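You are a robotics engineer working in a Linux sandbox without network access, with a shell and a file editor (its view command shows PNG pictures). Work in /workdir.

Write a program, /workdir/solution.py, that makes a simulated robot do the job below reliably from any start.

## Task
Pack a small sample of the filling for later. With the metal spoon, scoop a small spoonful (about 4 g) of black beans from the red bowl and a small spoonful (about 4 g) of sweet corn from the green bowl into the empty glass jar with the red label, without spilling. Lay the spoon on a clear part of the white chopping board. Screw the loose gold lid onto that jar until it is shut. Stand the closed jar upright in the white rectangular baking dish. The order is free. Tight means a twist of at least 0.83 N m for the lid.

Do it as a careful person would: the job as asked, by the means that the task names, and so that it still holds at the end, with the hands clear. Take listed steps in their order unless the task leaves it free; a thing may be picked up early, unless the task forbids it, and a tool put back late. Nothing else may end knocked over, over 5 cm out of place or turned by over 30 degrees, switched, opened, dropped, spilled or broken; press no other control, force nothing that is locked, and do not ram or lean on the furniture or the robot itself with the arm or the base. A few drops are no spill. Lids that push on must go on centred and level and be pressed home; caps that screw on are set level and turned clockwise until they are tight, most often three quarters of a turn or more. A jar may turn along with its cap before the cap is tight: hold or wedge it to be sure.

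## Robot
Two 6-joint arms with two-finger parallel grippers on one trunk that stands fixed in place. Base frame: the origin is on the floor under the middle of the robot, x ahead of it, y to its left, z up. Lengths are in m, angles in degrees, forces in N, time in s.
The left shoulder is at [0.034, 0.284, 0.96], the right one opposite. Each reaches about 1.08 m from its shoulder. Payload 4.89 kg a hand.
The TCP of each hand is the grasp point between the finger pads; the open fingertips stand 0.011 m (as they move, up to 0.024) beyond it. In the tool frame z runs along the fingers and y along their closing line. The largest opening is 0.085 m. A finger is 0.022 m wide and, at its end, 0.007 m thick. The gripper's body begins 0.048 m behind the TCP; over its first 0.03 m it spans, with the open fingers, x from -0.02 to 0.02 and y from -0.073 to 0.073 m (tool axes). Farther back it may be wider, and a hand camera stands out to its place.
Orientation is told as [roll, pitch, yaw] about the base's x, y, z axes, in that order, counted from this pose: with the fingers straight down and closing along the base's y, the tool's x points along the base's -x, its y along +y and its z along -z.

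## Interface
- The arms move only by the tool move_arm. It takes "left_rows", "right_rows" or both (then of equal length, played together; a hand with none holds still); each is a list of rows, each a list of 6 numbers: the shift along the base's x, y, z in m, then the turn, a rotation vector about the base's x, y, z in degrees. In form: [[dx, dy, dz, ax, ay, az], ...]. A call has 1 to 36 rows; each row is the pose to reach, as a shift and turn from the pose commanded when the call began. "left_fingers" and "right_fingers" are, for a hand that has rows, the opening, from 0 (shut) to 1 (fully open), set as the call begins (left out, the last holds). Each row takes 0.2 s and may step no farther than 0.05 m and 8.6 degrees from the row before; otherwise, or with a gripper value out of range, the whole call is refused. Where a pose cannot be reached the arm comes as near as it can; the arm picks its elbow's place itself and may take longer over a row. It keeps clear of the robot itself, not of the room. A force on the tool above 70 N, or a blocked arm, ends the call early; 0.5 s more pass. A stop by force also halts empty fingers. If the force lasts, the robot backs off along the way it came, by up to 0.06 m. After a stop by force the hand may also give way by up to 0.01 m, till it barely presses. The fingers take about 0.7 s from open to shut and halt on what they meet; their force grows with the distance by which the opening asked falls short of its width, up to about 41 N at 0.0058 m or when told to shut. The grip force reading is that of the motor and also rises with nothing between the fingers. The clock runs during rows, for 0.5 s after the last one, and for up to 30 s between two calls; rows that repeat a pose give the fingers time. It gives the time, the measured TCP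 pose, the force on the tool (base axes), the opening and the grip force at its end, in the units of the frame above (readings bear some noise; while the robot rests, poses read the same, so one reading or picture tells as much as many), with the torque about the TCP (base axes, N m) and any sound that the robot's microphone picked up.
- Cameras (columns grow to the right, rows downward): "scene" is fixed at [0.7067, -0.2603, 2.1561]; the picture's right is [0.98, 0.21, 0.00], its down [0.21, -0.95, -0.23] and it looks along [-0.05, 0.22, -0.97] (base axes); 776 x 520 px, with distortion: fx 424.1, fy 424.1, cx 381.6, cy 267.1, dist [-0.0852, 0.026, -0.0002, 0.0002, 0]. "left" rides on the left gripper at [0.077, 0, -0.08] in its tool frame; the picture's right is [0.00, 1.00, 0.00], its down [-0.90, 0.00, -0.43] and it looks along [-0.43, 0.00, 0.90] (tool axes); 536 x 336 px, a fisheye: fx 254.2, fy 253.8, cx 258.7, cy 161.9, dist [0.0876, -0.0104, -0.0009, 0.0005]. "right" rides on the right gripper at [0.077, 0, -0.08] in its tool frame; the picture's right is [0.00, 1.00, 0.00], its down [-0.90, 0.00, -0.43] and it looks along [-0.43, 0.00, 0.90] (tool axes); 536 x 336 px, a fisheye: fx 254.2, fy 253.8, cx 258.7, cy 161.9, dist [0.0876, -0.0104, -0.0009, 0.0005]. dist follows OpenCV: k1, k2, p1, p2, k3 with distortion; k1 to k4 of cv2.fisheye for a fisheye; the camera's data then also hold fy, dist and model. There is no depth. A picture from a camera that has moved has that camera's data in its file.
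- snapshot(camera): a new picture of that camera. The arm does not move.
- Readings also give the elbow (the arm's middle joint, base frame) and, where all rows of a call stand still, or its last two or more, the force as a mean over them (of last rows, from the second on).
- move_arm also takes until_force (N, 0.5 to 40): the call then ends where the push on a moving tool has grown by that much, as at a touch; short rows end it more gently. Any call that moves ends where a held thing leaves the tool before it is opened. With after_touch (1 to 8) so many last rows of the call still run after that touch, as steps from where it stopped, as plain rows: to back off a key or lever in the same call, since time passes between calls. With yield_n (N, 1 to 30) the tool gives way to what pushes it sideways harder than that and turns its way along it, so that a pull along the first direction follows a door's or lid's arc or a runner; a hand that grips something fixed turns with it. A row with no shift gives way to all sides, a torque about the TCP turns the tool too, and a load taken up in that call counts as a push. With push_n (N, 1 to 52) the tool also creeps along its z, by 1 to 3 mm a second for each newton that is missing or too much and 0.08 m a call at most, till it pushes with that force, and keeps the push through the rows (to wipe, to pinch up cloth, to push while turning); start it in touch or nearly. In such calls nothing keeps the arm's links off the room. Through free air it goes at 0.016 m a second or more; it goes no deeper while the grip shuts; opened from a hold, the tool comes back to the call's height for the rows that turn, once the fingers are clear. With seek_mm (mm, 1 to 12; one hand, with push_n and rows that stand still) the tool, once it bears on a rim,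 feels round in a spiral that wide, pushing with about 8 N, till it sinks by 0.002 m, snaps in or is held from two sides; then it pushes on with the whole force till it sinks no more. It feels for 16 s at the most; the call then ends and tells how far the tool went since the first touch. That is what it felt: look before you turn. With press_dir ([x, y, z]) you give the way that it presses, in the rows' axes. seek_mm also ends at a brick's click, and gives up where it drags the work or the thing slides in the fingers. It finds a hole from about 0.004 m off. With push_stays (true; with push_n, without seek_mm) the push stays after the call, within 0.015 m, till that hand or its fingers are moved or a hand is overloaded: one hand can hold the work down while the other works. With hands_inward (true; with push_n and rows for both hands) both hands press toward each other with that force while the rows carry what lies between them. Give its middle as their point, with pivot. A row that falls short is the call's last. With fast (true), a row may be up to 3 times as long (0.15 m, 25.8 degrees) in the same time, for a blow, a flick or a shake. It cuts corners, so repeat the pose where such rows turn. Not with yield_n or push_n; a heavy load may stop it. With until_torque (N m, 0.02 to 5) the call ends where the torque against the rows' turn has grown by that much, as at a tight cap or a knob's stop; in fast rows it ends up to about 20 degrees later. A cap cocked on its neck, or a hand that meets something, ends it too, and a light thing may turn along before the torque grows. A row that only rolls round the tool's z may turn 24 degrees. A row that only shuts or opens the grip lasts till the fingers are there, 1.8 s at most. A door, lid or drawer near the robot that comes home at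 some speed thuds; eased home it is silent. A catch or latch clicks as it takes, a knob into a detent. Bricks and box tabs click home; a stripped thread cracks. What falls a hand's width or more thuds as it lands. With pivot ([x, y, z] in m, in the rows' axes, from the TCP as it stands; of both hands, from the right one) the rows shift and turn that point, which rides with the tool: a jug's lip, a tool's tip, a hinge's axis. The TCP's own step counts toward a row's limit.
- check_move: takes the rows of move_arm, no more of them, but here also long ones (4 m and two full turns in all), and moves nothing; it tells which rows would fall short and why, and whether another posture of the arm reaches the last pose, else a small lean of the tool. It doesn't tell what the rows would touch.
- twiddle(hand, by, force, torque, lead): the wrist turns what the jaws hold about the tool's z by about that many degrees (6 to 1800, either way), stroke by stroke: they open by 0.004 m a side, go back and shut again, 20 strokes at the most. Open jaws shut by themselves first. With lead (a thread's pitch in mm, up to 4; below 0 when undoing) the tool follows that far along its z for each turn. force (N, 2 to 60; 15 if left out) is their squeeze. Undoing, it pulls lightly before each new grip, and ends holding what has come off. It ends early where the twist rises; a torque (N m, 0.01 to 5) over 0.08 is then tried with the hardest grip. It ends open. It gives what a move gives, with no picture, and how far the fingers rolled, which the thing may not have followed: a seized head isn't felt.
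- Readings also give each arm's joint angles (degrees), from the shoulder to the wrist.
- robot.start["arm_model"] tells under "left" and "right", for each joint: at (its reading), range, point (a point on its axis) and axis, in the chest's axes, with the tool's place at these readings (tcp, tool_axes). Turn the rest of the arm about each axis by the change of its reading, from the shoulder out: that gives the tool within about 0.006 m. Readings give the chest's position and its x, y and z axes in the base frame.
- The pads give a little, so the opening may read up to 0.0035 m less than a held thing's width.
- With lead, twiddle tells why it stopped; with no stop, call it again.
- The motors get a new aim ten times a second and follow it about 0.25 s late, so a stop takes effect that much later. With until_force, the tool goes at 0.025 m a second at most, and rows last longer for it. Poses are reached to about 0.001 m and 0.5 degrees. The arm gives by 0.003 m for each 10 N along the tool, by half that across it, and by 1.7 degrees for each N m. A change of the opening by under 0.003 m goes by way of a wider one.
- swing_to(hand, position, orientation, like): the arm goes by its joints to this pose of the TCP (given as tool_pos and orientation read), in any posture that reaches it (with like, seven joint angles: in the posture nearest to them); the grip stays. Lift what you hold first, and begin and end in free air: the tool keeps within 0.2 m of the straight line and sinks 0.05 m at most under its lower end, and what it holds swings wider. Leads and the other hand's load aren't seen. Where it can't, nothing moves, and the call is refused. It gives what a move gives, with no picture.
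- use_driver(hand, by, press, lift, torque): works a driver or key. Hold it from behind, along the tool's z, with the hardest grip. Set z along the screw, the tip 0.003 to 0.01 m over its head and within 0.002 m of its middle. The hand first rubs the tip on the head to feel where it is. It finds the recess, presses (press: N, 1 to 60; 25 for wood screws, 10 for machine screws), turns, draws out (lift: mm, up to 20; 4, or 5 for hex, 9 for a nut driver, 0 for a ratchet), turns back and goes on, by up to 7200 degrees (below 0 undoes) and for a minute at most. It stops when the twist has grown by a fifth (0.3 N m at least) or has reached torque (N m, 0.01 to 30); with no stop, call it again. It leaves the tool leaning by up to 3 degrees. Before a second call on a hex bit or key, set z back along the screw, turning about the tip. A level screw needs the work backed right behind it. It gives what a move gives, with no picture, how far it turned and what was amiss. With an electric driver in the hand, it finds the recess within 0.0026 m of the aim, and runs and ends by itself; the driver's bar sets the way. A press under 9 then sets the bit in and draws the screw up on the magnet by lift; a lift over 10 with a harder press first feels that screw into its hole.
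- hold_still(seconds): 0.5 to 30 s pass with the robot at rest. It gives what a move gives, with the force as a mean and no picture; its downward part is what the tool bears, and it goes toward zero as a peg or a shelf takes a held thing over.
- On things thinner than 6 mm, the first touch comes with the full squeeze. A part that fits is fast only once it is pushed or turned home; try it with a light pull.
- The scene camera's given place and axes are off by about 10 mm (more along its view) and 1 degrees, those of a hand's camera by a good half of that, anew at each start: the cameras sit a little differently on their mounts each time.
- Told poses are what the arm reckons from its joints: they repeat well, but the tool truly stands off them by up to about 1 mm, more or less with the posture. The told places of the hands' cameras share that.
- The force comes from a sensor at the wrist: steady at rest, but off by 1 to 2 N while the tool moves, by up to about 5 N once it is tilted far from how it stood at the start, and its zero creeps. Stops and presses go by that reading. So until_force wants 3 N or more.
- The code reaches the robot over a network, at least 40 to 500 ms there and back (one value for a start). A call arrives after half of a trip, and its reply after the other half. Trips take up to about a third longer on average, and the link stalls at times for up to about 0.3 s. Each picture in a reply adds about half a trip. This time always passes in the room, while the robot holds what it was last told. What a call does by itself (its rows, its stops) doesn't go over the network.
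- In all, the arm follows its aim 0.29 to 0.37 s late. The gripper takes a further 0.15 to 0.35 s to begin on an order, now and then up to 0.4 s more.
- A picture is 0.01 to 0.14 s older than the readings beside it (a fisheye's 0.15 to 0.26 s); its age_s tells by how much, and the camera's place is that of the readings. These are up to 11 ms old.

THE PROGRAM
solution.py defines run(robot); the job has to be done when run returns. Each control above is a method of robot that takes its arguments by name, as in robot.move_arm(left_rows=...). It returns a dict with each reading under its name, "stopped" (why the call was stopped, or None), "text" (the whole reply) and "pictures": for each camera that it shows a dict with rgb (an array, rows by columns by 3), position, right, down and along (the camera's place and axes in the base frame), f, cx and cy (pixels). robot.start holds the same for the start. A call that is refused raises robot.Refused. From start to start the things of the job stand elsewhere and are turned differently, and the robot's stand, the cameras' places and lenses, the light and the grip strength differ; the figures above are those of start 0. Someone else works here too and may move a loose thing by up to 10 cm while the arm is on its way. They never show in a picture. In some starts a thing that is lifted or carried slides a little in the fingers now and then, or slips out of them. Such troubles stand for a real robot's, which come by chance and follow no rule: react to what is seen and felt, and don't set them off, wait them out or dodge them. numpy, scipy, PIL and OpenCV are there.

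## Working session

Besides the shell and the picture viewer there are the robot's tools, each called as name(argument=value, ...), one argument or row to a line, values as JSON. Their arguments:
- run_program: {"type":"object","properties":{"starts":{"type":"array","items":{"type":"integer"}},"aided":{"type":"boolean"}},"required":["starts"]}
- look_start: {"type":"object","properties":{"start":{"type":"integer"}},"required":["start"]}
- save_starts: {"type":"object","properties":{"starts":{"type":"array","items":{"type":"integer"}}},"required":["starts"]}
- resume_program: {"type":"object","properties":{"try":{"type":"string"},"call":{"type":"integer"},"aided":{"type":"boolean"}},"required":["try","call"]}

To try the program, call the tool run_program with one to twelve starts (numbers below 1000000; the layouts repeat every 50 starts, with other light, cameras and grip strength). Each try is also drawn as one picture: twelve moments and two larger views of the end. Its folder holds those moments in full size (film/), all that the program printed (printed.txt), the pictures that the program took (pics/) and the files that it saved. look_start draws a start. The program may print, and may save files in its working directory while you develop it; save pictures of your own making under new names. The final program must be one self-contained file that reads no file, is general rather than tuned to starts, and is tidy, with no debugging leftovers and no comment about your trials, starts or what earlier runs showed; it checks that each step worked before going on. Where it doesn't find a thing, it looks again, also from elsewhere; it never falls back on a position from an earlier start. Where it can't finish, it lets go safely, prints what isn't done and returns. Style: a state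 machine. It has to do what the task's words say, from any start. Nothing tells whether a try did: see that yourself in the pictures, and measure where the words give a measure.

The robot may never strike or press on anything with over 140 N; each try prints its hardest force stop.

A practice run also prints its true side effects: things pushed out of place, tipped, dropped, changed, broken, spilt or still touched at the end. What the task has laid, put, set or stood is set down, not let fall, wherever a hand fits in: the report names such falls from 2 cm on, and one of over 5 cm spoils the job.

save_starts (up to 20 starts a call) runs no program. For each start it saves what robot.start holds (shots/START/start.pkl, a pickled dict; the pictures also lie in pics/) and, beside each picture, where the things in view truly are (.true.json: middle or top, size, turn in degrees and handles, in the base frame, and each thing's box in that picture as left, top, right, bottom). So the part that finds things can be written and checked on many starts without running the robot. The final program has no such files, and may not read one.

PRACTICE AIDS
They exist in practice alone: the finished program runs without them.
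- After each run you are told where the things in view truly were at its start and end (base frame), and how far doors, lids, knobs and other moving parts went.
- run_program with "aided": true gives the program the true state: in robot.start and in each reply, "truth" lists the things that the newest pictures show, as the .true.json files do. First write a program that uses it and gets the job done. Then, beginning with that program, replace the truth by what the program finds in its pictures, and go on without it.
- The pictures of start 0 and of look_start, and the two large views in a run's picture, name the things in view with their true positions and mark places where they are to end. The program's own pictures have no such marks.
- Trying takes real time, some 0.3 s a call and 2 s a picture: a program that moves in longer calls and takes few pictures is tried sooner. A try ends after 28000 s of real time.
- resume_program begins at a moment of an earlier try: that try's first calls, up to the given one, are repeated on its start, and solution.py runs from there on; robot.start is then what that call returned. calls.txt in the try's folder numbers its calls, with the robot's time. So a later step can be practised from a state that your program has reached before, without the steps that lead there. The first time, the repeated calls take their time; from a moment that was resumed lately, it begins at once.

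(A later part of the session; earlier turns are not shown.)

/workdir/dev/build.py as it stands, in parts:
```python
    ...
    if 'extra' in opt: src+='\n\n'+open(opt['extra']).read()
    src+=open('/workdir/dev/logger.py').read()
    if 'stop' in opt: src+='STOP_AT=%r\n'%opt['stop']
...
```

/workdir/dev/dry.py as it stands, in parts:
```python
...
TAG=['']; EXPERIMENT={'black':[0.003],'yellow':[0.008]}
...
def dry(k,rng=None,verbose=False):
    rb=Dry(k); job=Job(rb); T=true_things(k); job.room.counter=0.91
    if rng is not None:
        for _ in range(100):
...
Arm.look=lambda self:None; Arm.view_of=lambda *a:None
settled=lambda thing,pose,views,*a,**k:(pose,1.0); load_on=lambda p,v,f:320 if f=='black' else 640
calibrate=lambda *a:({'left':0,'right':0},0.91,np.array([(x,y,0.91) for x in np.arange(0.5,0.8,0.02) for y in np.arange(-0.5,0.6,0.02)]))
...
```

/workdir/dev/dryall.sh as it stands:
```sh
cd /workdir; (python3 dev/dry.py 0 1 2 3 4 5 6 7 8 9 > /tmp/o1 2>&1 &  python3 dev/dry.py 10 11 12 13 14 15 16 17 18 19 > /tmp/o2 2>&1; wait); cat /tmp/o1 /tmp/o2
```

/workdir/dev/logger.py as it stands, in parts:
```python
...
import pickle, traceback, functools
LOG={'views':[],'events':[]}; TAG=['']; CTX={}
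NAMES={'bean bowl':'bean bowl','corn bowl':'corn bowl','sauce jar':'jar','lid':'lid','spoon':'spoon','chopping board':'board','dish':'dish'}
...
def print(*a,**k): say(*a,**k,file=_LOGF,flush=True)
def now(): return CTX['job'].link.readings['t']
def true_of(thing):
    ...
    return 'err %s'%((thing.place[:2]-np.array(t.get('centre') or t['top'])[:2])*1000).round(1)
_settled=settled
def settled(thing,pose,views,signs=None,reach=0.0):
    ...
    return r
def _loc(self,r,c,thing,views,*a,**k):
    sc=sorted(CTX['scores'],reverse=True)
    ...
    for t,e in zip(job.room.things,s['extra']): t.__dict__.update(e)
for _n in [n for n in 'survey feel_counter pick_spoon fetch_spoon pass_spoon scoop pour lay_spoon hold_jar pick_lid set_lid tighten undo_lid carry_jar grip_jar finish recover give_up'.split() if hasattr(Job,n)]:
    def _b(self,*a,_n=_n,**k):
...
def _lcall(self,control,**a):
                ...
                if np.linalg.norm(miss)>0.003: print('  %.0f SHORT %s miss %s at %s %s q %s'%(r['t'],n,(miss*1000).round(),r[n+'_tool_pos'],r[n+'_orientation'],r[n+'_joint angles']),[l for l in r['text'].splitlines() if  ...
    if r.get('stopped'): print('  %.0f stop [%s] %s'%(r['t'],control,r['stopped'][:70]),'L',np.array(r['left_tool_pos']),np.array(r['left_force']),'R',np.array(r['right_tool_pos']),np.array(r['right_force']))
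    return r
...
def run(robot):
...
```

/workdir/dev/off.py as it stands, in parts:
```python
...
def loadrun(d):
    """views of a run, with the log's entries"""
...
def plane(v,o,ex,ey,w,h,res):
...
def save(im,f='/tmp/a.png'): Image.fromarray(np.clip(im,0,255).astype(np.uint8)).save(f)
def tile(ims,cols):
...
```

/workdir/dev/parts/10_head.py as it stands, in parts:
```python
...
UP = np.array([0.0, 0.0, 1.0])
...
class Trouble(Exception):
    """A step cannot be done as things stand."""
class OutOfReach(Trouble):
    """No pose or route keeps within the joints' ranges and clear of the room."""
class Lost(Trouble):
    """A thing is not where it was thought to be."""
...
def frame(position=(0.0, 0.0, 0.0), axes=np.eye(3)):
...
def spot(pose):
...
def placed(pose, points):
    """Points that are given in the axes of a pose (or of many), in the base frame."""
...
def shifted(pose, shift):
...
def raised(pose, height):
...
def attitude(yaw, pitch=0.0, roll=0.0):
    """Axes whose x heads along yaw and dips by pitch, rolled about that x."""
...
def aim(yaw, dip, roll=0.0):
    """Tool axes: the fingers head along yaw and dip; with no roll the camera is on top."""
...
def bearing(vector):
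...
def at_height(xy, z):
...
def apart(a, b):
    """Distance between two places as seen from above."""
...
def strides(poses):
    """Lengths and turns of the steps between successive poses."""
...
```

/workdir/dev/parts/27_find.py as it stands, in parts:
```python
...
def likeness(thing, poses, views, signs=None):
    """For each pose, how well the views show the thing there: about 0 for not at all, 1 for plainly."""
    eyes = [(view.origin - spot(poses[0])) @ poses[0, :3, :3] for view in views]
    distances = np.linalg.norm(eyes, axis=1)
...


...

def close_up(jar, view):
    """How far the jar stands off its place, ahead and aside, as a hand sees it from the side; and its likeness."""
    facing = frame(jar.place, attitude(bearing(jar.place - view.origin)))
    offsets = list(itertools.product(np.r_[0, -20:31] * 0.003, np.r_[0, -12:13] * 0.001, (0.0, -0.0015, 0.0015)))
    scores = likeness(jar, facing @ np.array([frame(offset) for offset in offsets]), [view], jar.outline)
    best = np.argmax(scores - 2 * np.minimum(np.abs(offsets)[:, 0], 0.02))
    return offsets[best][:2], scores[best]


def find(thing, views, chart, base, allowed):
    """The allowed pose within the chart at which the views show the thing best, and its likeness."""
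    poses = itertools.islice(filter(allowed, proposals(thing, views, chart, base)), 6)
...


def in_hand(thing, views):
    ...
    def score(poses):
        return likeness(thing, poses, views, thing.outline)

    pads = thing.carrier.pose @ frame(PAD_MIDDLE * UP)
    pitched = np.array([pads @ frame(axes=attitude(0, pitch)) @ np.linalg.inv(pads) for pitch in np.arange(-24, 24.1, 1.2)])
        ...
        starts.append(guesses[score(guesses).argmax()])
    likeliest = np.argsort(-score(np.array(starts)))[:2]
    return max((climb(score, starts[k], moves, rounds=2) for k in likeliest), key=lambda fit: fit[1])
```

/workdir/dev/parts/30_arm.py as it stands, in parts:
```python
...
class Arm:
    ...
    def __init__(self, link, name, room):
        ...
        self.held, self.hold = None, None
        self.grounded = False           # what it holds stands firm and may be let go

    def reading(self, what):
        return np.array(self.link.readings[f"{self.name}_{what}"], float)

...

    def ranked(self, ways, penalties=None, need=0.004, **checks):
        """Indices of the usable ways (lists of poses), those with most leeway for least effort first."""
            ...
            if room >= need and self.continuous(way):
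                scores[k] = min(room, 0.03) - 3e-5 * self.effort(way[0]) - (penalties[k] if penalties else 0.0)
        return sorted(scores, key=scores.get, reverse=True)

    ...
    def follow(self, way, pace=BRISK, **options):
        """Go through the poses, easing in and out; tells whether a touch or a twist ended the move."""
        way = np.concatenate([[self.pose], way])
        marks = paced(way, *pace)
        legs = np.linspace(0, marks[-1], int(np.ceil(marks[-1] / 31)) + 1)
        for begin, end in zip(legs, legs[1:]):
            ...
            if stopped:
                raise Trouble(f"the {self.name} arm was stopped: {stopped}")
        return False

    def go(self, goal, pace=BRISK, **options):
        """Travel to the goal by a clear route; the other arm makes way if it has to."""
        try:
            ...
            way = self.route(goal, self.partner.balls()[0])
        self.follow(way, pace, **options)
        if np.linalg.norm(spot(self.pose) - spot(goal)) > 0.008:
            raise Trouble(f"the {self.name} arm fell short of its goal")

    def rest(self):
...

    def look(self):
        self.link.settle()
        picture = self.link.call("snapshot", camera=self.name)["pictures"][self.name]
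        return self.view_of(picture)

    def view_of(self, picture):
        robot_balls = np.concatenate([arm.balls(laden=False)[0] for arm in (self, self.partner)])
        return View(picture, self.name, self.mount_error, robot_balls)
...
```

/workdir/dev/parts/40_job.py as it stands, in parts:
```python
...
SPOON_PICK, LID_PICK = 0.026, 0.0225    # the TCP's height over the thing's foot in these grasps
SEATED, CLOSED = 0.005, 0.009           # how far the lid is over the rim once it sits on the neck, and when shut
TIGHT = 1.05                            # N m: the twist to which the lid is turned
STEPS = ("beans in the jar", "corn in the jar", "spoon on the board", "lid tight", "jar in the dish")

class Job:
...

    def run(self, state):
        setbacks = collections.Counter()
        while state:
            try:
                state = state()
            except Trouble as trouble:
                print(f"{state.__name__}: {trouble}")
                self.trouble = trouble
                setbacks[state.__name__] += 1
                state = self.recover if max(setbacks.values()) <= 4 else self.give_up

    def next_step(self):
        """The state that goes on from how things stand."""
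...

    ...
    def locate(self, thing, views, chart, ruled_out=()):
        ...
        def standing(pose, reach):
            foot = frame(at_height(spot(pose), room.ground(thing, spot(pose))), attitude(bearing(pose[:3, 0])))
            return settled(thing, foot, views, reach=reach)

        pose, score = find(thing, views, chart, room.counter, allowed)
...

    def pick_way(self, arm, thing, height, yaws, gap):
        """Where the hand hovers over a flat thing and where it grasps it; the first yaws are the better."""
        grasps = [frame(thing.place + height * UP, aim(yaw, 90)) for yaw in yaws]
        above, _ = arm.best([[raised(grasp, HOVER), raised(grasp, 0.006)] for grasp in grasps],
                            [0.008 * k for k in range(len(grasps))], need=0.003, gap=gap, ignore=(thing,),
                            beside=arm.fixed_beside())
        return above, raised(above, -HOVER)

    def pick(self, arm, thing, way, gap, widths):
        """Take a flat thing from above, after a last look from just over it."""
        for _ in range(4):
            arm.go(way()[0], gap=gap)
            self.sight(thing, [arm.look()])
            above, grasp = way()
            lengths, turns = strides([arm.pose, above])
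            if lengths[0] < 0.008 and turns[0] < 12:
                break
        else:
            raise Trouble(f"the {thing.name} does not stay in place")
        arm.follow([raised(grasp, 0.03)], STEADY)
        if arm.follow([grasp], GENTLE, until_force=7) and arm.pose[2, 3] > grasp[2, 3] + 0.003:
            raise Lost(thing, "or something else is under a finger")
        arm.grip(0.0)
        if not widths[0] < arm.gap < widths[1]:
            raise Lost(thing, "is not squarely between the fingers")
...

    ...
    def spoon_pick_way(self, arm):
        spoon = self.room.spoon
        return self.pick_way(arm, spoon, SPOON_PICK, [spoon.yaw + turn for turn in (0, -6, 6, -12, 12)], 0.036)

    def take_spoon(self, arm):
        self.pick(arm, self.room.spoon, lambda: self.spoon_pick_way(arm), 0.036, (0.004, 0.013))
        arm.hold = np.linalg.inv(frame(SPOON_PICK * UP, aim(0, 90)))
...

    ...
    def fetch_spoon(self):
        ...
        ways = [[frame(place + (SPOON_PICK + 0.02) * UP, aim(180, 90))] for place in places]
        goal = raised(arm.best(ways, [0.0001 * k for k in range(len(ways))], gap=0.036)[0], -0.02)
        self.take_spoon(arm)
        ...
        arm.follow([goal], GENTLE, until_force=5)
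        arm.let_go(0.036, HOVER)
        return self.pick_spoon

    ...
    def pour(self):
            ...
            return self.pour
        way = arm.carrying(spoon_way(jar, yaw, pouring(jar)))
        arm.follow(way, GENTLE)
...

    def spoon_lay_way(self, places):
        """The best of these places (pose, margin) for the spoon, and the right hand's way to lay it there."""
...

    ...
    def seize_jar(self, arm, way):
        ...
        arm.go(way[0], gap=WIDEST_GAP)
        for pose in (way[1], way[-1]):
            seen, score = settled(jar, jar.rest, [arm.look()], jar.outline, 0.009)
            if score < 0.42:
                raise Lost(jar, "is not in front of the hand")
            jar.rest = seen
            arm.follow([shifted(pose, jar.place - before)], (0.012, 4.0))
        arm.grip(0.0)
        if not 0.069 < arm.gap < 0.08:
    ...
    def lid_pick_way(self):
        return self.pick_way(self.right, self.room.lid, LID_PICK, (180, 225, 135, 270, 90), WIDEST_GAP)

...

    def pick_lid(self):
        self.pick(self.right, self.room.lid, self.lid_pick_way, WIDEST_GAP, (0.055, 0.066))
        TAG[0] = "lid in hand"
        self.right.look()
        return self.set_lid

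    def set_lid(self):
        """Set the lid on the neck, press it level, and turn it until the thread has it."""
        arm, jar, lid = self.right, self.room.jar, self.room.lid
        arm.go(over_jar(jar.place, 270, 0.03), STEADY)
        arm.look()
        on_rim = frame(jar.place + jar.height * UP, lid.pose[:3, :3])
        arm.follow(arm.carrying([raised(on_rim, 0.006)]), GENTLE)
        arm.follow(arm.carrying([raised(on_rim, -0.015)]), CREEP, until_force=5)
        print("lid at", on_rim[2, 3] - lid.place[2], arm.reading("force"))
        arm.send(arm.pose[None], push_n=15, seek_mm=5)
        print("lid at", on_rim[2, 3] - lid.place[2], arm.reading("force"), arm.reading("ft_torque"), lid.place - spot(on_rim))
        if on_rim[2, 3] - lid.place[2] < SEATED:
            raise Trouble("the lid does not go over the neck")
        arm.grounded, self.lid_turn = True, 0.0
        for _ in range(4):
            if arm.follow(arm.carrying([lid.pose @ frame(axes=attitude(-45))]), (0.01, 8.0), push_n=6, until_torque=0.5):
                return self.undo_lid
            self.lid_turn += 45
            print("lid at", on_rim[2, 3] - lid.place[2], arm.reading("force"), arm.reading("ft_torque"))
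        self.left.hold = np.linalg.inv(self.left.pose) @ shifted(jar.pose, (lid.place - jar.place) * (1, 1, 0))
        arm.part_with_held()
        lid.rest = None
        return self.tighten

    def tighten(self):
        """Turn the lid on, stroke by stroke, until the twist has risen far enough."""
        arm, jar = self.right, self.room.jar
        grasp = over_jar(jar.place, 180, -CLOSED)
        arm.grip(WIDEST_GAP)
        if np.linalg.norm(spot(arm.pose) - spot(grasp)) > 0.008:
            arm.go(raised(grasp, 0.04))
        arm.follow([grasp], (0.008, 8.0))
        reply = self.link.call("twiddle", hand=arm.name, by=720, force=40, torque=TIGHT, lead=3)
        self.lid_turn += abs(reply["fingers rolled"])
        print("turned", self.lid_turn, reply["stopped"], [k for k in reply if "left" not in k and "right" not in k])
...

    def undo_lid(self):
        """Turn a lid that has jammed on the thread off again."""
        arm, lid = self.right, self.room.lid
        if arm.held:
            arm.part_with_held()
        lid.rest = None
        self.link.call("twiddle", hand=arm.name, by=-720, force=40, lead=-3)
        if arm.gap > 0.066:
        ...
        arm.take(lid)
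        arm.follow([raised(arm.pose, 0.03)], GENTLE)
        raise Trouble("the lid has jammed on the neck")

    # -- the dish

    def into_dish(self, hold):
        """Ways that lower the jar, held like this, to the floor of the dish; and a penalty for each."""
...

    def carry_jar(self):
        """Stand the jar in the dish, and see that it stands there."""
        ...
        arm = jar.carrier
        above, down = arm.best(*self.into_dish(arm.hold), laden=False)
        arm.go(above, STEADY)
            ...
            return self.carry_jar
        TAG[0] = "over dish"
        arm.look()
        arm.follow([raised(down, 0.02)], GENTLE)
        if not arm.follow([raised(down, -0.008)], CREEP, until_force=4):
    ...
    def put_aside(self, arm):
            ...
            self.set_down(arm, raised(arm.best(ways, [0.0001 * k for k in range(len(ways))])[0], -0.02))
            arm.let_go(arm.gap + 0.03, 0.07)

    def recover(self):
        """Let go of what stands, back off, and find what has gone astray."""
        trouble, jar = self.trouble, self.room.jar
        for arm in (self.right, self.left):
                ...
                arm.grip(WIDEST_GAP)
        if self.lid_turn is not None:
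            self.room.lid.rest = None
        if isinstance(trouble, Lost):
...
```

```bash
cd /workdir && python3 - <<'E'
def sub(s,a,b):
    assert s.count(a)==1,(s.count(a),a); return s.replace(a,b)
def span(s,a,b,new):
    i=s.index(a); j=s.index(b,i); return s[:i]+new+s[j:]

p='dev/parts/27_find.py'; s=open(p).read()
s=span(s,'def close_up','def find(thing','''def close_up(jar, view):
    """How far a hand that faces the jar sees it off its place, ahead and aside; the axes of that, and its likeness."""
    facing = attitude(bearing(jar.place - view.origin))
    offsets = np.array(list(itertools.product(np.arange(-20, 31) * 0.003, np.arange(-12, 13) * 0.001, (-0.0015, 0, 0.0015))))
    poses = np.array([frame(jar.place + facing @ offset, facing) for offset in offsets])
    scores = likeness(jar, poses, [view], jar.outline)
    best = np.argmax(scores - 2 * np.minimum(np.abs(offsets[:, 0]), 0.02))
    return offsets[best], facing, scores[best]


''')
s=sub(s,"eyes = [(view.origin - spot(poses[0])) @ poses[0, :3, :3] for view in views]","eyes = [(view.origin - spot(poses).mean(0)) @ poses[0, :3, :3] for view in views]")
s=sub(s,'''        return likeness(thing, poses, views, thing.outline)

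    pads =''','''        askew = np.abs(poses[:, :3, 2] @ thing.carrier.pose[:3, 1])
        return likeness(thing, poses, views, thing.outline) - 0.15 * askew

    pads =''')
open(p,'w').write(s)

p='dev/parts/30_arm.py'; s=open(p).read()
s=sub(s,'''        self.grounded = False           # what it holds stands firm and may be let go
''','''        self.grounded = False           # what it holds stands firm and may be let go
        self.aimed = self.pose          # where it was last sent
        self.shunned = []               # such aims at the times when something went wrong
''')
s=sub(s,'''    def ranked(self, ways''','''    def mishaps(self, way):
        """How often something has gone wrong at a pose of this way."""
        offsets = [np.linalg.inv(pose) @ np.asarray(way) for pose in self.shunned]
        return sum(((np.linalg.norm(spot(offset), axis=1) < 0.02) & (np.einsum("nii->n", offset) > 3.93)).any()
                   for offset in offsets)

    def ranked(self, ways''')
s=sub(s,'''                scores[k] = min(room, 0.03) - 3e-5 * self.effort(way[0]) - (penalties[k] if penalties else 0.0)
''','''                costs = 3e-5 * self.effort(way[0]) + 0.015 * self.mishaps(way) + (penalties[k] if penalties else 0.0)
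                scores[k] = min(room, 0.03) - costs
''')
s=sub(s,'''        way = np.concatenate([[self.pose], way])
        marks = paced(way, *pace)
''','''        way, self.aimed = np.concatenate([[self.pose], way]), way[-1]
        marks = paced(way, *pace)
''')
s=sub(s,'''                raise Trouble(f"the {self.name} arm was stopped: {stopped}")
        return False
''','''                raise Trouble(f"the {self.name} arm was stopped: {stopped}")
        if np.linalg.norm(spot(self.pose) - spot(self.aimed)) > 0.009:
            raise Trouble(f"the {self.name} arm fell short of its goal")
        return False
''')
s=sub(s,'''        self.follow(way, pace, **options)
        if np.linalg.norm(spot(self.pose) - spot(goal)) > 0.008:
            raise Trouble(f"the {self.name} arm fell short of its goal")
''','''        self.follow(way, pace, **options)
''')
s=sub(s,'''    def look(self):
        self.link.settle()
        picture = self.link.call("snapshot", camera=self.name)["pictures"][self.name]
        return self.view_of(picture)

    def view_of(self, picture):
''','''    def stand_clear(self):
        """Let go and draw back, if the hand is close to something."""
        if self.held or self.leeway([self.pose], beside=self.partner.balls()[0])[0] < 0.025:
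            self.let_go(self.gap + 0.03, 0.075)

    def look(self):
        self.link.settle()
        picture = self.link.call("snapshot", camera=self.name)["pictures"][self.name]
''')
open(p,'w').write(s)

p='dev/parts/40_job.py'; s=open(p).read()
s=sub(s,'''SEATED, CLOSED =''','''SPOON_GAP, LID_GAP = 0.036, 0.076       # how far the fingers are open before them
SEATED, CLOSED =''')
s=span(s,'    def run(self, state):','    def next_step','''    def run(self, state):
        visits = collections.Counter()
        while state:
            visits[state] += 1
            try:
                state = state() if visits[state] <= PATIENCE else self.give_up()
            except Trouble as trouble:
                print(f"{state.__name__}: {trouble}")
                self.trouble, state = trouble, self.recover

''')
s=sub(s,'''STEPS = (''','''PATIENCE = 10                           # how often any one state may be entered
STEPS = (''')
s=sub(s,'''            foot = frame(at_height(spot(pose), room.ground(thing, spot(pose))), attitude(bearing(pose[:3, 0])))
            return settled(thing, foot, views, reach=reach)
''','''            yaw = bearing(pose[:3, 0]) if len(thing.yaws) > 1 else 0.0
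            return settled(thing, frame(at_height(spot(pose), room.ground(thing, spot(pose))), attitude(yaw)), views, reach)
''')
s=span(s,'    def pick_way','        arm.follow([raised(grasp, 0.03)], STEADY)','''    def pick_way(self, arm, thing, height, yaws, gap):
        """Where the hand hovers over a flat thing and where it nearly grasps it; the first yaws are the better."""
        grasps = [frame(thing.place + height * UP, aim(yaw, 90)) for yaw in yaws]
        return arm.best([[raised(grasp, HOVER), raised(grasp, 0.006)] for grasp in grasps],
                        [0.0002 * abs(yaw - yaws[0]) for yaw in yaws], need=0.003, gap=gap, ignore=(thing,),
                        beside=arm.fixed_beside())

    def pick(self, arm, thing, way, gap, widths):
        """Take a flat thing from above, after a last look from just over it."""
        for _ in range(4):
            before, above = thing.pose, way()[0]
            arm.go(above, gap=gap)
            self.sight(thing, [arm.look()])
            lengths, turns = strides([before, thing.pose])
            if lengths[0] < 0.008 and turns[0] < 8:
                break
        else:
            raise Trouble(f"the {thing.name} does not stay in place")
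        grasp = thing.pose @ np.linalg.inv(before) @ raised(above, -HOVER)
''')
s=s.replace("(0, -6, 6, -12, 12)], 0.036)","(0, -6, 6, -12, 12)], SPOON_GAP)").replace("self.spoon_pick_way(arm), 0.036,","self.spoon_pick_way(arm), SPOON_GAP,").replace("gap=0.036)","gap=SPOON_GAP)").replace("arm.let_go(0.036,","arm.let_go(SPOON_GAP,")
s=sub(s,"[0.0002 * abs(yaw - yaws[0]) for yaw in yaws]","[leaning * abs(yaw - yaws[0]) for yaw in yaws]")
s=sub(s,'''    def pick_way(self, arm, thing, height, yaws, gap):
        """Where the hand hovers over a flat thing and where it nearly grasps it; the first yaws are the better."""
''','''    def pick_way(self, arm, thing, height, yaws, gap):
        """Where the hand hovers over a flat thing and where it nearly grasps it; the first yaw is the best."""
        leaning = 0.02 / np.ptp(yaws)
''')
s=span(s,'        way = arm.carrying(spoon_way(jar, yaw, pouring(jar)))','    def spoon_lay_way','''        for _ in range(2):
            way = arm.carrying(spoon_way(jar, yaw, pouring(jar)))
            arm.follow(way, GENTLE)
            arm.follow(way[::-1], STEADY)
            left_over, moved = self.inspect(jar)
            if left_over < 1.0 or moved > 0.015:
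                break
        bowl.given += max(load - left_over, 0.0)
        spoon.level_only = self.spoonful = False
        if bowl.given > SPOONFUL - 1.7:
            self.done.add(STEPS[0] if bowl is self.room.beans else STEPS[1])
            self.to_scoop.pop(0)
        return self.next_step()

''')
s=span(s,'        for pose in (way[1], way[-1]):','        arm.grip(0.0)\n        if not 0.069','''        for pose in (way[1], way[-1]):
            (ahead, aside, _), facing, score = close_up(jar, arm.look())
            if score < 0.55 or abs(ahead) > 0.015 or abs(aside) > 0.01:
                raise Lost(jar, "is not in front of the hand")
            jar.rest = shifted(jar.rest, facing @ (0.4 * ahead, aside, 0.0))
            arm.follow([shifted(pose, jar.place - before)], (0.012, 4.0))
''')
s=sub(s,"LID_PICK, (180, 225, 135, 270, 90), WIDEST_GAP)","LID_PICK, (180, *range(60, 301, 15)), LID_GAP)")
s=span(s,'    def pick_lid','    def undo_lid','''    def pick_lid(self):
        self.pick(self.right, self.room.lid, self.lid_pick_way, LID_GAP, (0.055, 0.066))
        return self.set_lid

    def set_lid(self):
        """Set the lid on the neck, press it level, and turn it until the thread has it."""
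        arm, jar, lid = self.right, self.room.jar, self.room.lid
        arm.go(over_jar(jar.place, 270, 0.03), STEADY)
        on_rim = frame(jar.place + jar.height * UP, lid.pose[:3, :3])
        for width in (5, 10):
            arm.follow(arm.carrying([raised(on_rim, 0.006)]), GENTLE)
            arm.follow(arm.carrying([raised(on_rim, -0.015)]), CREEP, until_force=5)
            arm.send(arm.pose[None], push_n=15, seek_mm=width)
            seated = SEATED < on_rim[2, 3] - lid.place[2] < 2 * CLOSED
            if seated:
                break
            arm.follow([raised(arm.pose, 0.012)], GENTLE)
        if not seated:
            return self.retake_lid
        arm.grounded, self.lid_turn = True, 0.0
        while self.lid_turn < 180 and not arm.follow(arm.carrying([lid.pose @ frame(axes=attitude(-45))]), (0.01, 8.0),
                                                     push_n=6, until_torque=0.5):
            self.lid_turn += 45
        self.left.hold = np.linalg.inv(self.left.pose) @ shifted(jar.pose, (lid.place - jar.place) * (1, 1, 0))
        arm.part_with_held()
        lid.rest = None
        return self.tighten if self.lid_turn >= 135 else self.undo_lid

    def tighten(self):
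        """Turn the lid on, stroke by stroke, until the twist has risen far enough."""
        arm, jar = self.right, self.room.jar
        grasp = over_jar(jar.place, 180, -CLOSED)
        arm.grip(WIDEST_GAP)
        if np.linalg.norm(spot(arm.pose) - spot(grasp)) > 0.008:
            arm.go(raised(grasp, 0.04))
        arm.follow([grasp], (0.008, 8.0))
        reply = self.link.call("twiddle", hand=arm.name, by=720, force=40, torque=TIGHT, lead=3)
        self.lid_turn += abs(reply["fingers rolled"])
        if "asked" not in (reply["stopped"] or ""):
            raise Trouble("the lid does not come tight")
        if self.lid_turn < 170:
            return self.undo_lid
        self.done.add("lid tight")
        arm.let_go(WIDEST_GAP, 0.04)
        arm.rest()
        self.left.let_go(WIDEST_GAP, 0.085)
        return self.grip_jar

''')
s=sub(s,'''        arm, lid = self.right, self.room.lid
        if arm.held:
            arm.part_with_held()
        lid.rest = None
        self.link''','''        arm, lid = self.right, self.room.lid
        self.link''')
s=sub(s,'''        arm.follow([raised(arm.pose, 0.03)], GENTLE)
        raise Trouble("the lid has jammed on the neck")
''','''        return self.retake_lid

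    def retake_lid(self):
        """The lid does not go on as the two are held: let go of both, so as to take them anew."""
        self.right.follow([raised(self.right.pose, 0.03)], GENTLE)
        self.put_aside(self.right)
        self.left.let_go(WIDEST_GAP, 0.085)
        raise Lost(self.room.jar, "does not take the lid")
''')
s=span(s,'    def into_dish','    def carry_jar','''    def into_dish(self, start, hold):
        """Ways that bring the jar, held like this, to the floor of the dish; and a penalty for each."""
        dish = self.room.dish
        places = placed(dish.pose, [(x, y, dish.floor) for x in (0, -0.04, 0.04) for y in (0, -0.02, 0.02)])
        feet = [frame(place, attitude(yaw)) for place in places for yaw in range(0, 360, 10)]
        ways = []
        for down in feet @ np.linalg.inv(hold):
            above = raised(down, dish.height + 0.02)
            lifted = raised(start, above[2, 3] - start[2, 3])
            ways.append([*between([lifted, above], [0, 1], np.linspace(0, 1, 10)), down])
        return ways, [0.2 * apart(spot(foot), dish.place) for foot in feet]

    def grip_jar(self):
        """Take the jar so that the hand will clear the dish's rim."""
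        jar = self.room.jar
        self.sight(self.room.dish, [self.view_from(self.left, self.room.dish.place, 0.38, 58)])
        for dip, arm in itertools.product((35, 27), self.arms):
            ways = self.side_grips(dip)
            for k in arm.ranked(ways, ignore=(jar,), gap=WIDEST_GAP, need=0.006):
                onward, _ = self.into_dish(ways[k][-1], np.linalg.inv(ways[k][-1]) @ jar.pose)
                if any(arm.leeway(way, ignore=(jar,), gap=0.075).min() > 0.008 and arm.continuous(way) for way in onward):
                    arm.partner.rest()
                    self.seize_jar(arm, ways[k])
                    arm.follow([raised(arm.pose, 0.015)], GENTLE)
                    return self.carry_jar
        raise OutOfReach("no hand can bring the jar to the dish")

''')
s=sub(s,"above, down = arm.best(*self.into_dish(arm.hold), laden=False)","*_, above, down = arm.best(*self.into_dish(arm.pose, arm.hold), laden=False)")
s=sub(s,'''        TAG[0] = "over dish"
        arm.look()
''','')
s=span(s,'        trouble, jar = self.trouble','        if self.lid_turn is not None:\n            self.room.lid.rest','''        trouble = self.trouble
        for arm in (self.right, self.left):
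            arm.shunned.append(arm.aimed)
            with contextlib.suppress(OutOfReach):
                if arm.held and not arm.grounded:
                    arm.follow([raised(arm.pose, 0.04)], GENTLE)
                elif arm.held is not self.room.jar:
                    arm.stand_clear()
''')
s=sub(s,'''                else:
                    arm.let_go(arm.gap + 0.03, 0.07)
        print''','''                arm.stand_clear()
        print''')
open(p,'w').write(s)

p='dev/parts/30_arm.py'; s=open(p).read()
s=sub(s,'raise Trouble(f"the {self.name} arm fell short of its goal")','raise OutOfReach(f"the {self.name} arm fell short of its goal")')
open(p,'w').write(s)

p='dev/logger.py'; s=open(p).read()
s=span(s,'_settled=settled','def _loc','''_close_up=close_up
def close_up(jar,view):
    r=_close_up(jar,view); t=true_of(jar)
    print('  %.0f own view %d %.2f off %s'%(now(),view.index,r[2],(r[0]*1000).round(1)),'true off %s'%((t['centre']-jar.place)@r[1]*1000).round(1)[:2] if t else '')
    return r
''')
s=s.replace("undo_lid carry_jar","undo_lid retake_lid carry_jar")
s=s.replace("    if r.get('stopped'): print(","    if control=='twiddle': print('  rolled',r.get('fingers rolled'),r.get('strokes'),'gaps',r['left_finger_gap'],r['right_finger_gap'])\n    if 'push_n' in a: print('  push: lid at %.4f'%(CTX['job'].room.jar.place[2]+Jar.height-CTX['job'].room.lid.place[2]),r['right_force'],r['right_ft_torque'],((CTX['job'].room.lid.place-CTX['job'].room.jar.place)[:2]*1000).round(1))\n    if r.get('stopped'): print(")
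open(p,'w').write(s)
p='dev/dry.py'; s=open(p).read()
s=sub(s,"settled=lambda thing,pose,views,*a,**k:(pose,1.0); load_on=lambda p,v,f:320 if f=='black' else 640","close_up=lambda jar,view:(np.zeros(3),np.eye(3),1.0)\nSEEN=[0]\ndef load_on(p,v,f):\n    if JOB[0].link.robot.state=='pour':\n        SEEN[0]+=1\n        if SEEN[0]%2==0: return 0\n    return 320 if f=='black' else 640")
s=sub(s,"job.room.counter=0.91\n","job.room.counter=0.91; JOB[:]=[job]; SEEN[0]=0\n")
s=sub(s,"TAG=[''];","JOB=[]; TAG=[''];")
open(p,'w').write(s)
E
sh dev/dryall.sh 2>&1 | cut -c1-250; python3 /tmp/t30.py runs/017_start5[78] runs/017_start6[03] 2>&1 | tail -30
```

```text
0 survey 116 | pick_spoo 25 | pass_spoo 51 | scoop 69 | pour 55 | scoop 45 | pour 80 | lay_spoon 87 | hold_jar 39 | pick_lid 32 | set_lid 73 | tighten 45 | grip_jar 71 | carry_jar 106
1 survey 116 | pick_spoo 39 | pass_spoo 61 | scoop 61 | pour 54 | scoop 45 | pour 64 | lay_spoon 88 | hold_jar 36 | pick_lid 33 | set_lid 72 | tighten 43 | grip_jar 67 | carry_jar 107
2 survey 117 | pick_spoo 53 | pass_spoo 82 | scoop 64 | pour 62 | scoop 43 | pour 76 | lay_spoon 82 | hold_jar 34 | pick_lid 34 | set_lid 73 | tighten 45 | grip_jar 65 | carry_jar 101
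3 survey 118 | pick_spoo 57 | pass_spoo 80 | scoop 75 | pour 54 | scoop 46 | pour 74 | lay_spoon 84 | hold_jar 36 | pick_lid 34 | set_lid 75 | tighten 45 | grip_jar 68 | carry_jar 105
4 survey 117 | pick_spoo 28 | pass_spoo 52 | scoop 80 | pour 55 | scoop 45 | pour 73 | lay_spoon 79 | hold_jar 45 | pick_lid 34 | set_lid 74 | tighten 45 | grip_jar 57 | carry_jar 102
5 survey 117 | pick_spoo 26 | pass_spoo 50 | scoop 65 | pour 64 | scoop 45 | pour 82 | lay_spoon 79 | hold_jar 34 | pick_lid 34 | set_lid 74 | tighten 45 | grip_jar 64 | carry_jar 100
6 survey 115 | pick_spoo 42 | pass_spoo 65 | scoop 63 | pour 53 | scoop 48 | pour 64 | lay_spoon 89 | hold_jar 36 | pick_lid 34 | set_lid 76 | tighten 48 | grip_jar 70 | carry_jar 109
7 survey 114 | pick_spoo 31 | pass_spoo 53 | scoop 69 | pour 67 | scoop 48 | pour 64 | lay_spoon 87 | hold_jar 39 | pick_lid 32 | set_lid 70 | tighten 37 | grip_jar 69 | carry_jar 115
8 survey 113 | pick_spoo 25 | pass_spoo 46 | scoop 109 | pour 79 | scoop 115(5s) | pour 56 | lay_spoon 80 | hold_jar 37 | pick_lid 32 | set_lid 69 | tighten 43 | grip_jar 72 | carry_jar 111
9 survey 116 | pick_spoo 43 | pass_spoo 66 | scoop 70 | pour 53 | scoop 44 | pour 75 | lay_spoon 87 | hold_jar 37 | pick_lid 32 | set_lid 72 | tighten 46 | grip_jar 70 | carry_jar 110
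10 survey 113 | pick_spoo 57 | pass_spoo 81 | scoop 69 | pour 58 | scoop 46 | pour 71 | lay_spoon 89 | hold_jar 59 | pick_lid 32 | set_lid 89 | tighten 46 | grip_jar 60 | carry_jar 121
11 survey 115 | pick_spoo 26 | pass_spoo 46 | scoop 62 | pour 56 | scoop 43 | pour 78 | lay_spoon 85 | hold_jar 36 | pick_lid 32 | set_lid 73 | tighten 45 | grip_jar 66 | carry_jar 121
12 survey 116 | pick_spoo 46 | pass_spoo 68 | scoop 67 | pour 64 | scoop 43 | pour 63 | lay_spoon 83 | hold_jar 37 | pick_lid 34 | set_lid 73 | tighten 42 | grip_jar 70 | carry_jar 99
13 survey 120 | pick_spoo 26 | pass_spoo 48 | scoop 71 | pour 56 | scoop 48 | pour 68 | lay_spoon 87 | hold_jar 37 | pick_lid 32 | set_lid 74 | tighten 43 | grip_jar 66 | carry_jar 105
14 survey 112 | pick_spoo 29 | pass_spoo 51 | scoop 62 | pour 67 | scoop 42 | pour 95(6s) | lay_spoon 89 | hold_jar 39 | pick_lid 29 | set_lid 72 | tighten 41 | grip_jar 69 | carry_jar 109
15 survey 117 | pick_spoo 27 | pass_spoo 48 | scoop 68 | pour 58 | scoop 43 | pour 76 | lay_spoon 85 | hold_jar 37 | pick_lid 34 | set_lid 72 | tighten 45 | grip_jar 68 | carry_jar 107
16 survey 115 | pick_spoo 43 | pass_spoo 66 | scoop 64 | pour 66 | scoop 45 | pour 69 | lay_spoon 87 | hold_jar 37 | pick_lid 32 | set_lid 73 | tighten 43 | grip_jar 67 | carry_jar 101
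17 survey 117 | pick_spoo 46 | pass_spoo 69 | scoop 64 | pour 66 | scoop 49 | pour 53 | lay_spoon 82 | hold_jar 51 | pick_lid 34 | set_lid 74 | tighten 39 | grip_jar 60 | carry_jar 107
18 survey 117 | pick_spoo 41 | pass_spoo 63 | scoop 65 | pour 62 | scoop 43 | pour 77 | lay_spoon 79 | hold_jar 34 | pick_lid 34 | set_lid 72 | tighten 45 | grip_jar 65 | carry_jar 97
19 survey 118 | pick_spoo 24 | pass_spoo 46 | scoop 68 | pour 52 | scoop 44 | pour 101 | lay_spoon 88 | hold_jar 62 | pick_lid 32 | set_lid 87 | tighten 45 | grip_jar 56 | carry_jar 105
57 13 left 0.60 ypr [96.   2.1 -7.5] tilt 8 true tilt 20 yaw 93.0 err [ 7.4 -0.2  1.5] 0.8s
57 16 right 1.03 ypr [ 76.   27.1 -15.7] tilt 31 true tilt 31 yaw 76.0 err [ 0.1 -0.7 -2.1] 0.9s
58 11 left 0.88 ypr [95.7 13.5  0.2] tilt 14 true tilt 16 yaw 96.0 err [ 2.4 -0.5 -1.6] 0.8s
58 14 right 1.08 ypr [77.2 29.5  0.2] tilt 30 true tilt 32 yaw 77.0 err [ 3.4 -0.1 -2.8] 0.7s
60 11 left 0.74 ypr [95.6 13.6 -1.3] tilt 14 true tilt 15 yaw 96.0 err [ 0.6 -1.6 -2.4] 0.8s
60 14 right 1.12 ypr [77.2 22.   0. ] tilt 22 true tilt 23 yaw 77.0 err [ 0.4 -1.5 -1.6] 0.8s
63 13 left 0.93 ypr [95.9 15.2  4.8] tilt 16 true tilt 19 yaw 96.0 err [ 1.4  0.9 -1.1] 0.8s
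63 16 right 1.01 ypr [77.1 18.9 10.5] tilt 22 true tilt 23 yaw 77.0 err [ 0.8  1.1 -1.7] 0.7s
```

```bash
cd /workdir && sed -i 's/- 0.15 \* askew/- 0.08 * askew/; s/np.argsort(-score(np.array(starts)))\[:2\]/np.argsort(-score(np.array(starts)))[:4]/' dev/parts/27_find.py && python3 /tmp/t30.py runs/017_start5[78] runs/017_start6[03] 2>&1 | tail -30; sed -i 's/- 0.08 \* askew/- 0.0 * askew/' dev/parts/27_find.py;  python3 /tmp/t30.py runs/017_start5[78] runs/017_start6[03] 2>&1 | tail -30; sed -i 's/- 0.0 \* askew/- 0.08 * askew/' dev/parts/27_find.py
```

```text
57 13 left 0.82 ypr [ 92.8  19.  -20.3] tilt 27 true tilt 20 yaw 93.0 err [ 1.  -2.2  3.8] 1.1s
57 16 right 1.05 ypr [ 75.9  26.6 -15.7] tilt 31 true tilt 31 yaw 76.0 err [ 0.6 -0.7 -2.6] 1.3s
58 11 left 0.88 ypr [96.  13.6  4.8] tilt 14 true tilt 16 yaw 96.0 err [ 2.4 -0.8 -1.9] 1.3s
58 14 right 1.08 ypr [77.2 29.5  0.2] tilt 30 true tilt 32 yaw 77.0 err [ 3.4 -0.1 -2.8] 1.3s
60 11 left 0.74 ypr [95.6 13.6 -2.8] tilt 14 true tilt 15 yaw 96.0 err [ 0.6 -1.6 -2.4] 1.3s
60 14 right 1.12 ypr [77.3 21.9  0.1] tilt 22 true tilt 23 yaw 77.0 err [-0.1 -1.2 -1.2] 1.3s
63 13 left 0.95 ypr [94.6 19.2 -0.1] tilt 19 true tilt 19 yaw 96.0 err [ 2.2  0.  -8.8] 1.5s
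63 16 right 1.02 ypr [77.1 18.9 10.5] tilt 22 true tilt 23 yaw 77.0 err [ 0.8  1.1 -1.7] 1.2s
57 13 left 0.85 ypr [ 92.8  19.  -20.3] tilt 27 true tilt 20 yaw 93.0 err [ 1.  -2.2  3.8] 1.3s
57 16 right 1.07 ypr [ 75.9  26.6 -15.7] tilt 31 true tilt 31 yaw 76.0 err [ 0.6 -0.7 -2.6] 1.6s
58 11 left 0.89 ypr [95.9 13.2  3.2] tilt 14 true tilt 16 yaw 96.0 err [ 2.4 -0.7 -2.1] 1.2s
58 14 right 1.08 ypr [77.2 29.5  0.2] tilt 30 true tilt 32 yaw 77.0 err [ 3.4 -0.1 -2.8] 1.2s
60 11 left 0.75 ypr [95.6 13.6 -2.8] tilt 14 true tilt 15 yaw 96.0 err [ 0.6 -1.6 -2.4] 1.3s
60 14 right 1.12 ypr [77.3 21.9  0.1] tilt 22 true tilt 23 yaw 77.0 err [-0.1 -1.2 -1.2] 1.3s
63 13 left 0.94 ypr [95.8 14.8  7.8] tilt 17 true tilt 19 yaw 96.0 err [ 1.3  0.8 -1.7] 1.3s
63 16 right 1.04 ypr [77.1 18.9 10.5] tilt 22 true tilt 23 yaw 77.0 err [ 0.8  1.1 -1.7] 1.1s
```

```bash
cd /workdir && python3 - <<'E'
p='dev/parts/27_find.py'; s=open(p).read()
s=s.replace('''        askew = np.abs(poses[:, :3, 2] @ thing.carrier.pose[:3, 1])
        return likeness(thing, poses, views, thing.outline) - 0.08 * askew
''','''        return likeness(thing, poses, views, thing.outline)
''')
open(p,'w').write(s)
E
cat > dev/x_corn.py <<'E'
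_survey=Job.survey
def survey(self):
    _survey(self); self.to_scoop=[self.room.corn]
    return self.next_step()
Job.survey=survey
E
python3 dev/build.py extra=dev/x_corn.py stop=pour
```

```text
(no output)
```

run_program(
  starts=[51,52],
  aided=true,
)

```text
start 51: the program ran to its end; ended at 106 s after 39 calls; force stops 0; side effects: spilled 4 ml or g; dessert spoon is still touched; something was spilt; picture: runs/020_start51/film.png
truly, at the start (base frame, m): spoon middle [0.633, 0.449, 0.919], turned -125.0 degrees; bean bowl middle [0.672, 0.132, 0.947], turned 162.0 degrees; sauce jar middle [0.664, -0.024, 0.989], turned -84.0 degrees; corn bowl middle [0.708, -0.234, 0.946], turned -180.0 degrees; chopping board top [0.96, -0.27, 0.919], turned -88.0 degrees; dish top [0.97, 0.233, 0.916], turned -140.0 degrees
truly, at the end (base frame, m): spoon middle [0.625, -0.28, 1.053], turned 29.0 degrees; bean bowl middle [0.672, 0.132, 0.947], turned 162.0 degrees; sauce jar middle [0.664, -0.024, 0.989], turned -84.0 degrees; corn bowl middle [0.708, -0.234, 0.946], turned -180.0 degrees; chopping board top [0.96, -0.27, 0.919], turned -88.0 degrees; lid middle [0.6, -0.3, 0.917], turned -90.0 degrees; jalapeno piece middle [0.916, -0.296, 0.928], turned -124.0 degrees; jalapeno piece middle [0.906, -0.31, 0.922], turned -85.0 degrees; jalapeno piece middle [0.926, -0.272, 0.922], turned -94.0 degrees; jalapeno piece middle [0.921, -0.285, 0.922], turned -92.0 degrees; jalapeno piece middle [0.933, -0.254, 0.922], turned -88.0 degrees; jalapeno piece middle [0.917, -0.294, 0.922], turned -90.0 degrees; jalapeno piece middle [0.926, -0.287, 0.927], turned -87.0 degrees; jalapeno piece middle [0.906, -0.318, 0.922], turned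 -93.0 degrees; jalapeno piece middle [0.936, -0.263, 0.927], turned -90.0 degrees; jalapeno piece middle [0.93, -0.279, 0.922], turned -91.0 degrees
truly, parts that move: top drawer unit drawer slides from 0 (shut) to 475 (open) mm: 0 at the start, 0 to 0 on the way, 0 at the end
[]

start 52: the program ran to its end; ended at 118 s after 41 calls; force stops 0; side effects: spilled 4 ml or g; dessert spoon is still touched; something was spilt; picture: runs/020_start52/film.png
truly, at the start (base frame, m): spoon middle [0.518, 0.526, 0.919], turned -25.0 degrees; bean bowl middle [0.499, 0.377, 0.947], turned -96.0 degrees; sauce jar middle [0.636, 0.082, 0.989], turned 81.0 degrees; corn bowl middle [0.658, -0.103, 0.946], turned -93.0 degrees; chopping board top [0.91, -0.22, 0.919], turned -88.0 degrees; dish top [0.904, 0.23, 0.916], turned 169.0 degrees; lid middle [0.55, -0.25, 0.917], turned -90.0 degrees
truly, at the end (base frame, m): spoon middle [0.584, -0.164, 1.054], turned 40.0 degrees; bean bowl middle [0.499, 0.377, 0.947], turned -96.0 degrees; sauce jar middle [0.636, 0.082, 0.989], turned 81.0 degrees; corn bowl middle [0.658, -0.103, 0.946], turned -93.0 degrees; chopping board top [0.91, -0.22, 0.919], turned -88.0 degrees; dish top [0.904, 0.23, 0.916], turned 169.0 degrees; lid middle [0.55, -0.25, 0.917], turned -90.0 degrees; jalapeno piece middle [0.9, -0.178, 0.928], turned -99.0 degrees; jalapeno piece middle [0.895, -0.181, 0.922], turned -94.0 degrees; jalapeno piece middle [0.883, -0.204, 0.922], turned -88.0 degrees; jalapeno piece middle [0.876, -0.223, 0.922], turned -94.0 degrees; jalapeno piece middle [0.886, -0.214, 0.927], turned -90.0 degrees; jalapeno piece middle [0.899, -0.191, 0.926], turned -68.0 degrees; jalapeno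 piece middle [0.908, -0.171, 0.922], turned -89.0 degrees; jalapeno piece middle [0.908, -0.181, 0.927], turned -87.0 degrees; jalapeno piece middle [0.896, -0.199, 0.922], turned -90.0 degrees
[]
```

```bash
cd /workdir; for d in runs/020_start51 runs/020_start52; do echo $d; grep -v "locate" $(find $d -name log.txt) | cut -c1-200; done; cat dev/loads.py; python3 dev/loads.py runs/020_start51 runs/020_start52
```

```text
runs/020_start51
== survey t=0 call=0
  calibrated z 0.9093 2014 [-0.1 -3.9 -8.2 13.9 -5.3 -4.8] [-0.3  3.5  1.5 16.9 -1.8 -0.9]
== pick_spoon t=36 call=18
== pass_spoon t=65 call=24
  76 held spoon off [-1.4  0.4  0.7] tilt 15 gap 0.0077
  76 refit spoon 0.87 views [11, 12] shift [ 0.3 -2.4 -1.8] turn [-6.  -1.9 -0. ] err [ 1.8  0.9 -2.8]
== scoop t=86 call=32
  96 held spoon off [-2.9  1.1 -2.3] tilt 15 gap 0.0124
  96 refit spoon 0.87 views [13, 14] shift [-2.3 -0.  -4.8] turn [1.5 3.2 1.2] err [ 1.2 -0.8 -2.7]
load corn bowl yellow depth 0.0050 -> 0.13 g (21)
  105 held spoon off [-1.2  1.1 -0.6] tilt 13 gap 0.0124
  105 refit spoon 0.82 views [15, 16] shift [ 0.9 -0.1 -4. ] turn [ 1.5  0.8 -0.2] err [ 2.1 -0.5 -3.8]
load corn bowl yellow depth 0.0050 -> 4.42 g (707)
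== pour t=105 call=39
end t=105
runs/020_start52
== survey t=0 call=0
  calibrated z 0.9100 1424 [-2.5 -3.1 -3.9  3.7 -1.   5.8] [  0.6  -1.7 -18.8   2.8  -7.5   5.6]
== pick_spoon t=37 call=18
== pass_spoon t=71 call=25
  87 held spoon off [-2.6  0.8 -0.6] tilt 16 gap 0.0076
  87 refit spoon 0.88 views [11, 12] shift [-1.6 -0.2 -1. ] turn [ 3.  -0.2 -0.5] err [ 1.7  0.3 -0.7]
== scoop t=97 call=34
  108 held spoon off [-1.3  0.7  0.4] tilt 10 gap 0.0125
  108 refit spoon 0.85 views [13, 14] shift [ 0.  -0.   0.4] turn [ 3.  -0.1  0.6] err [ 1.8 -0.1 -0.2]
load corn bowl yellow depth 0.0050 -> 0.09 g (13)
  117 held spoon off [-1.   1.7  0.4] tilt 10 gap 0.0125
  117 refit spoon 0.91 views [15, 16] shift [1.1 0.2 1. ] turn [-0.  -0.2  0.2] err [2.6 0.2 0.3]
load corn bowl yellow depth 0.0050 -> 4.18 g (669)
== pour t=117 call=41
end t=117
import sys; sys.path.insert(0,'/workdir/dev')
exec(open('/workdir/dev/off.py').read())
ims=[]
for d in sys.argv[1:]:
    vs,log=loadrun(d)
    for v in vs:
        if v.hand=='left' and v.tag.startswith('load'):
            P=v.log['spoon']; im=plane(v,placed(P,[(0.066,0,0.013)])[0],P[:3,1],P[:3,0],240,320,0.00025)
            for e in np.concatenate(mirrored(Spoon.edge[8:],(1,-1,1))): cv2.circle(im,(int(e[1]/0.00025+120),int((e[0]-0.066)/0.00025+160)),1,(0,255,255),-1)
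            cv2.putText(im,'%s %d'%(v.tag.split()[2],load_on(P,v,v.tag.split()[1])),(2,14),0,0.5,(0,255,0),1); ims.append(im)
save(tile(ims,6))
```

View /tmp/a.png

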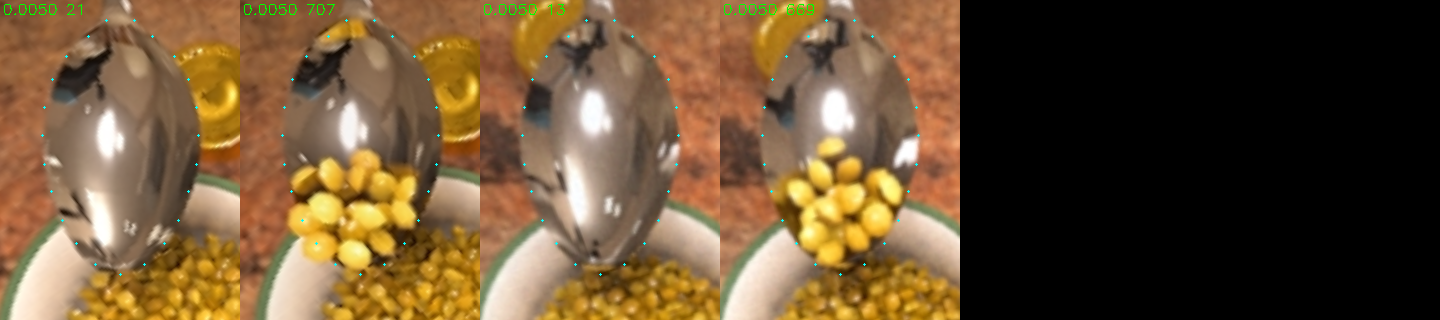

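```bash
cd /workdir && cat > /tmp/t42.py <<'E'
import sys; sys.path.insert(0,'/workdir/dev')
exec(open('/workdir/dev/off.py').read())
ims=[]
for d in sys.argv[1:]:
    vs,log=loadrun(d)
    for v in vs:
        if v.hand=='left' and v.tag.startswith('load') and 'spoon' in v.log and ('black' in v.tag or d[5:8]=='020'):
            P=v.log['spoon']; a=(placed(P,[(0.066,0,0.013)])[0],P[:3,1],P[:3,0],150,200,0.0004); im=plane(v,*a)
            rgb=v.rgb; v.rgb=(np.dstack([v.tints['black']]*3)*255).astype(np.uint8); m=plane(v,*a); v.rgb=rgb
            im=np.vstack([im,m])
            for e in np.concatenate(mirrored(Spoon.edge[8:],(1,-1,1))):
                for o in(0,200): cv2.circle(im,(int(e[1]/0.0004+75),int((e[0]-0.066)/0.0004+100+o)),1,(0,255,255),-1)
            cv2.putText(im,'%s %d'%(d[5:8]+d[-2:],load_on(P,v,'black')),(2,14),0,0.5,(0,255,0),1); ims.append(im)
save(tile(ims,11))
E
python3 /tmp/t42.py runs/012* runs/014* runs/015* runs/020*
```

```text
(no output)
```

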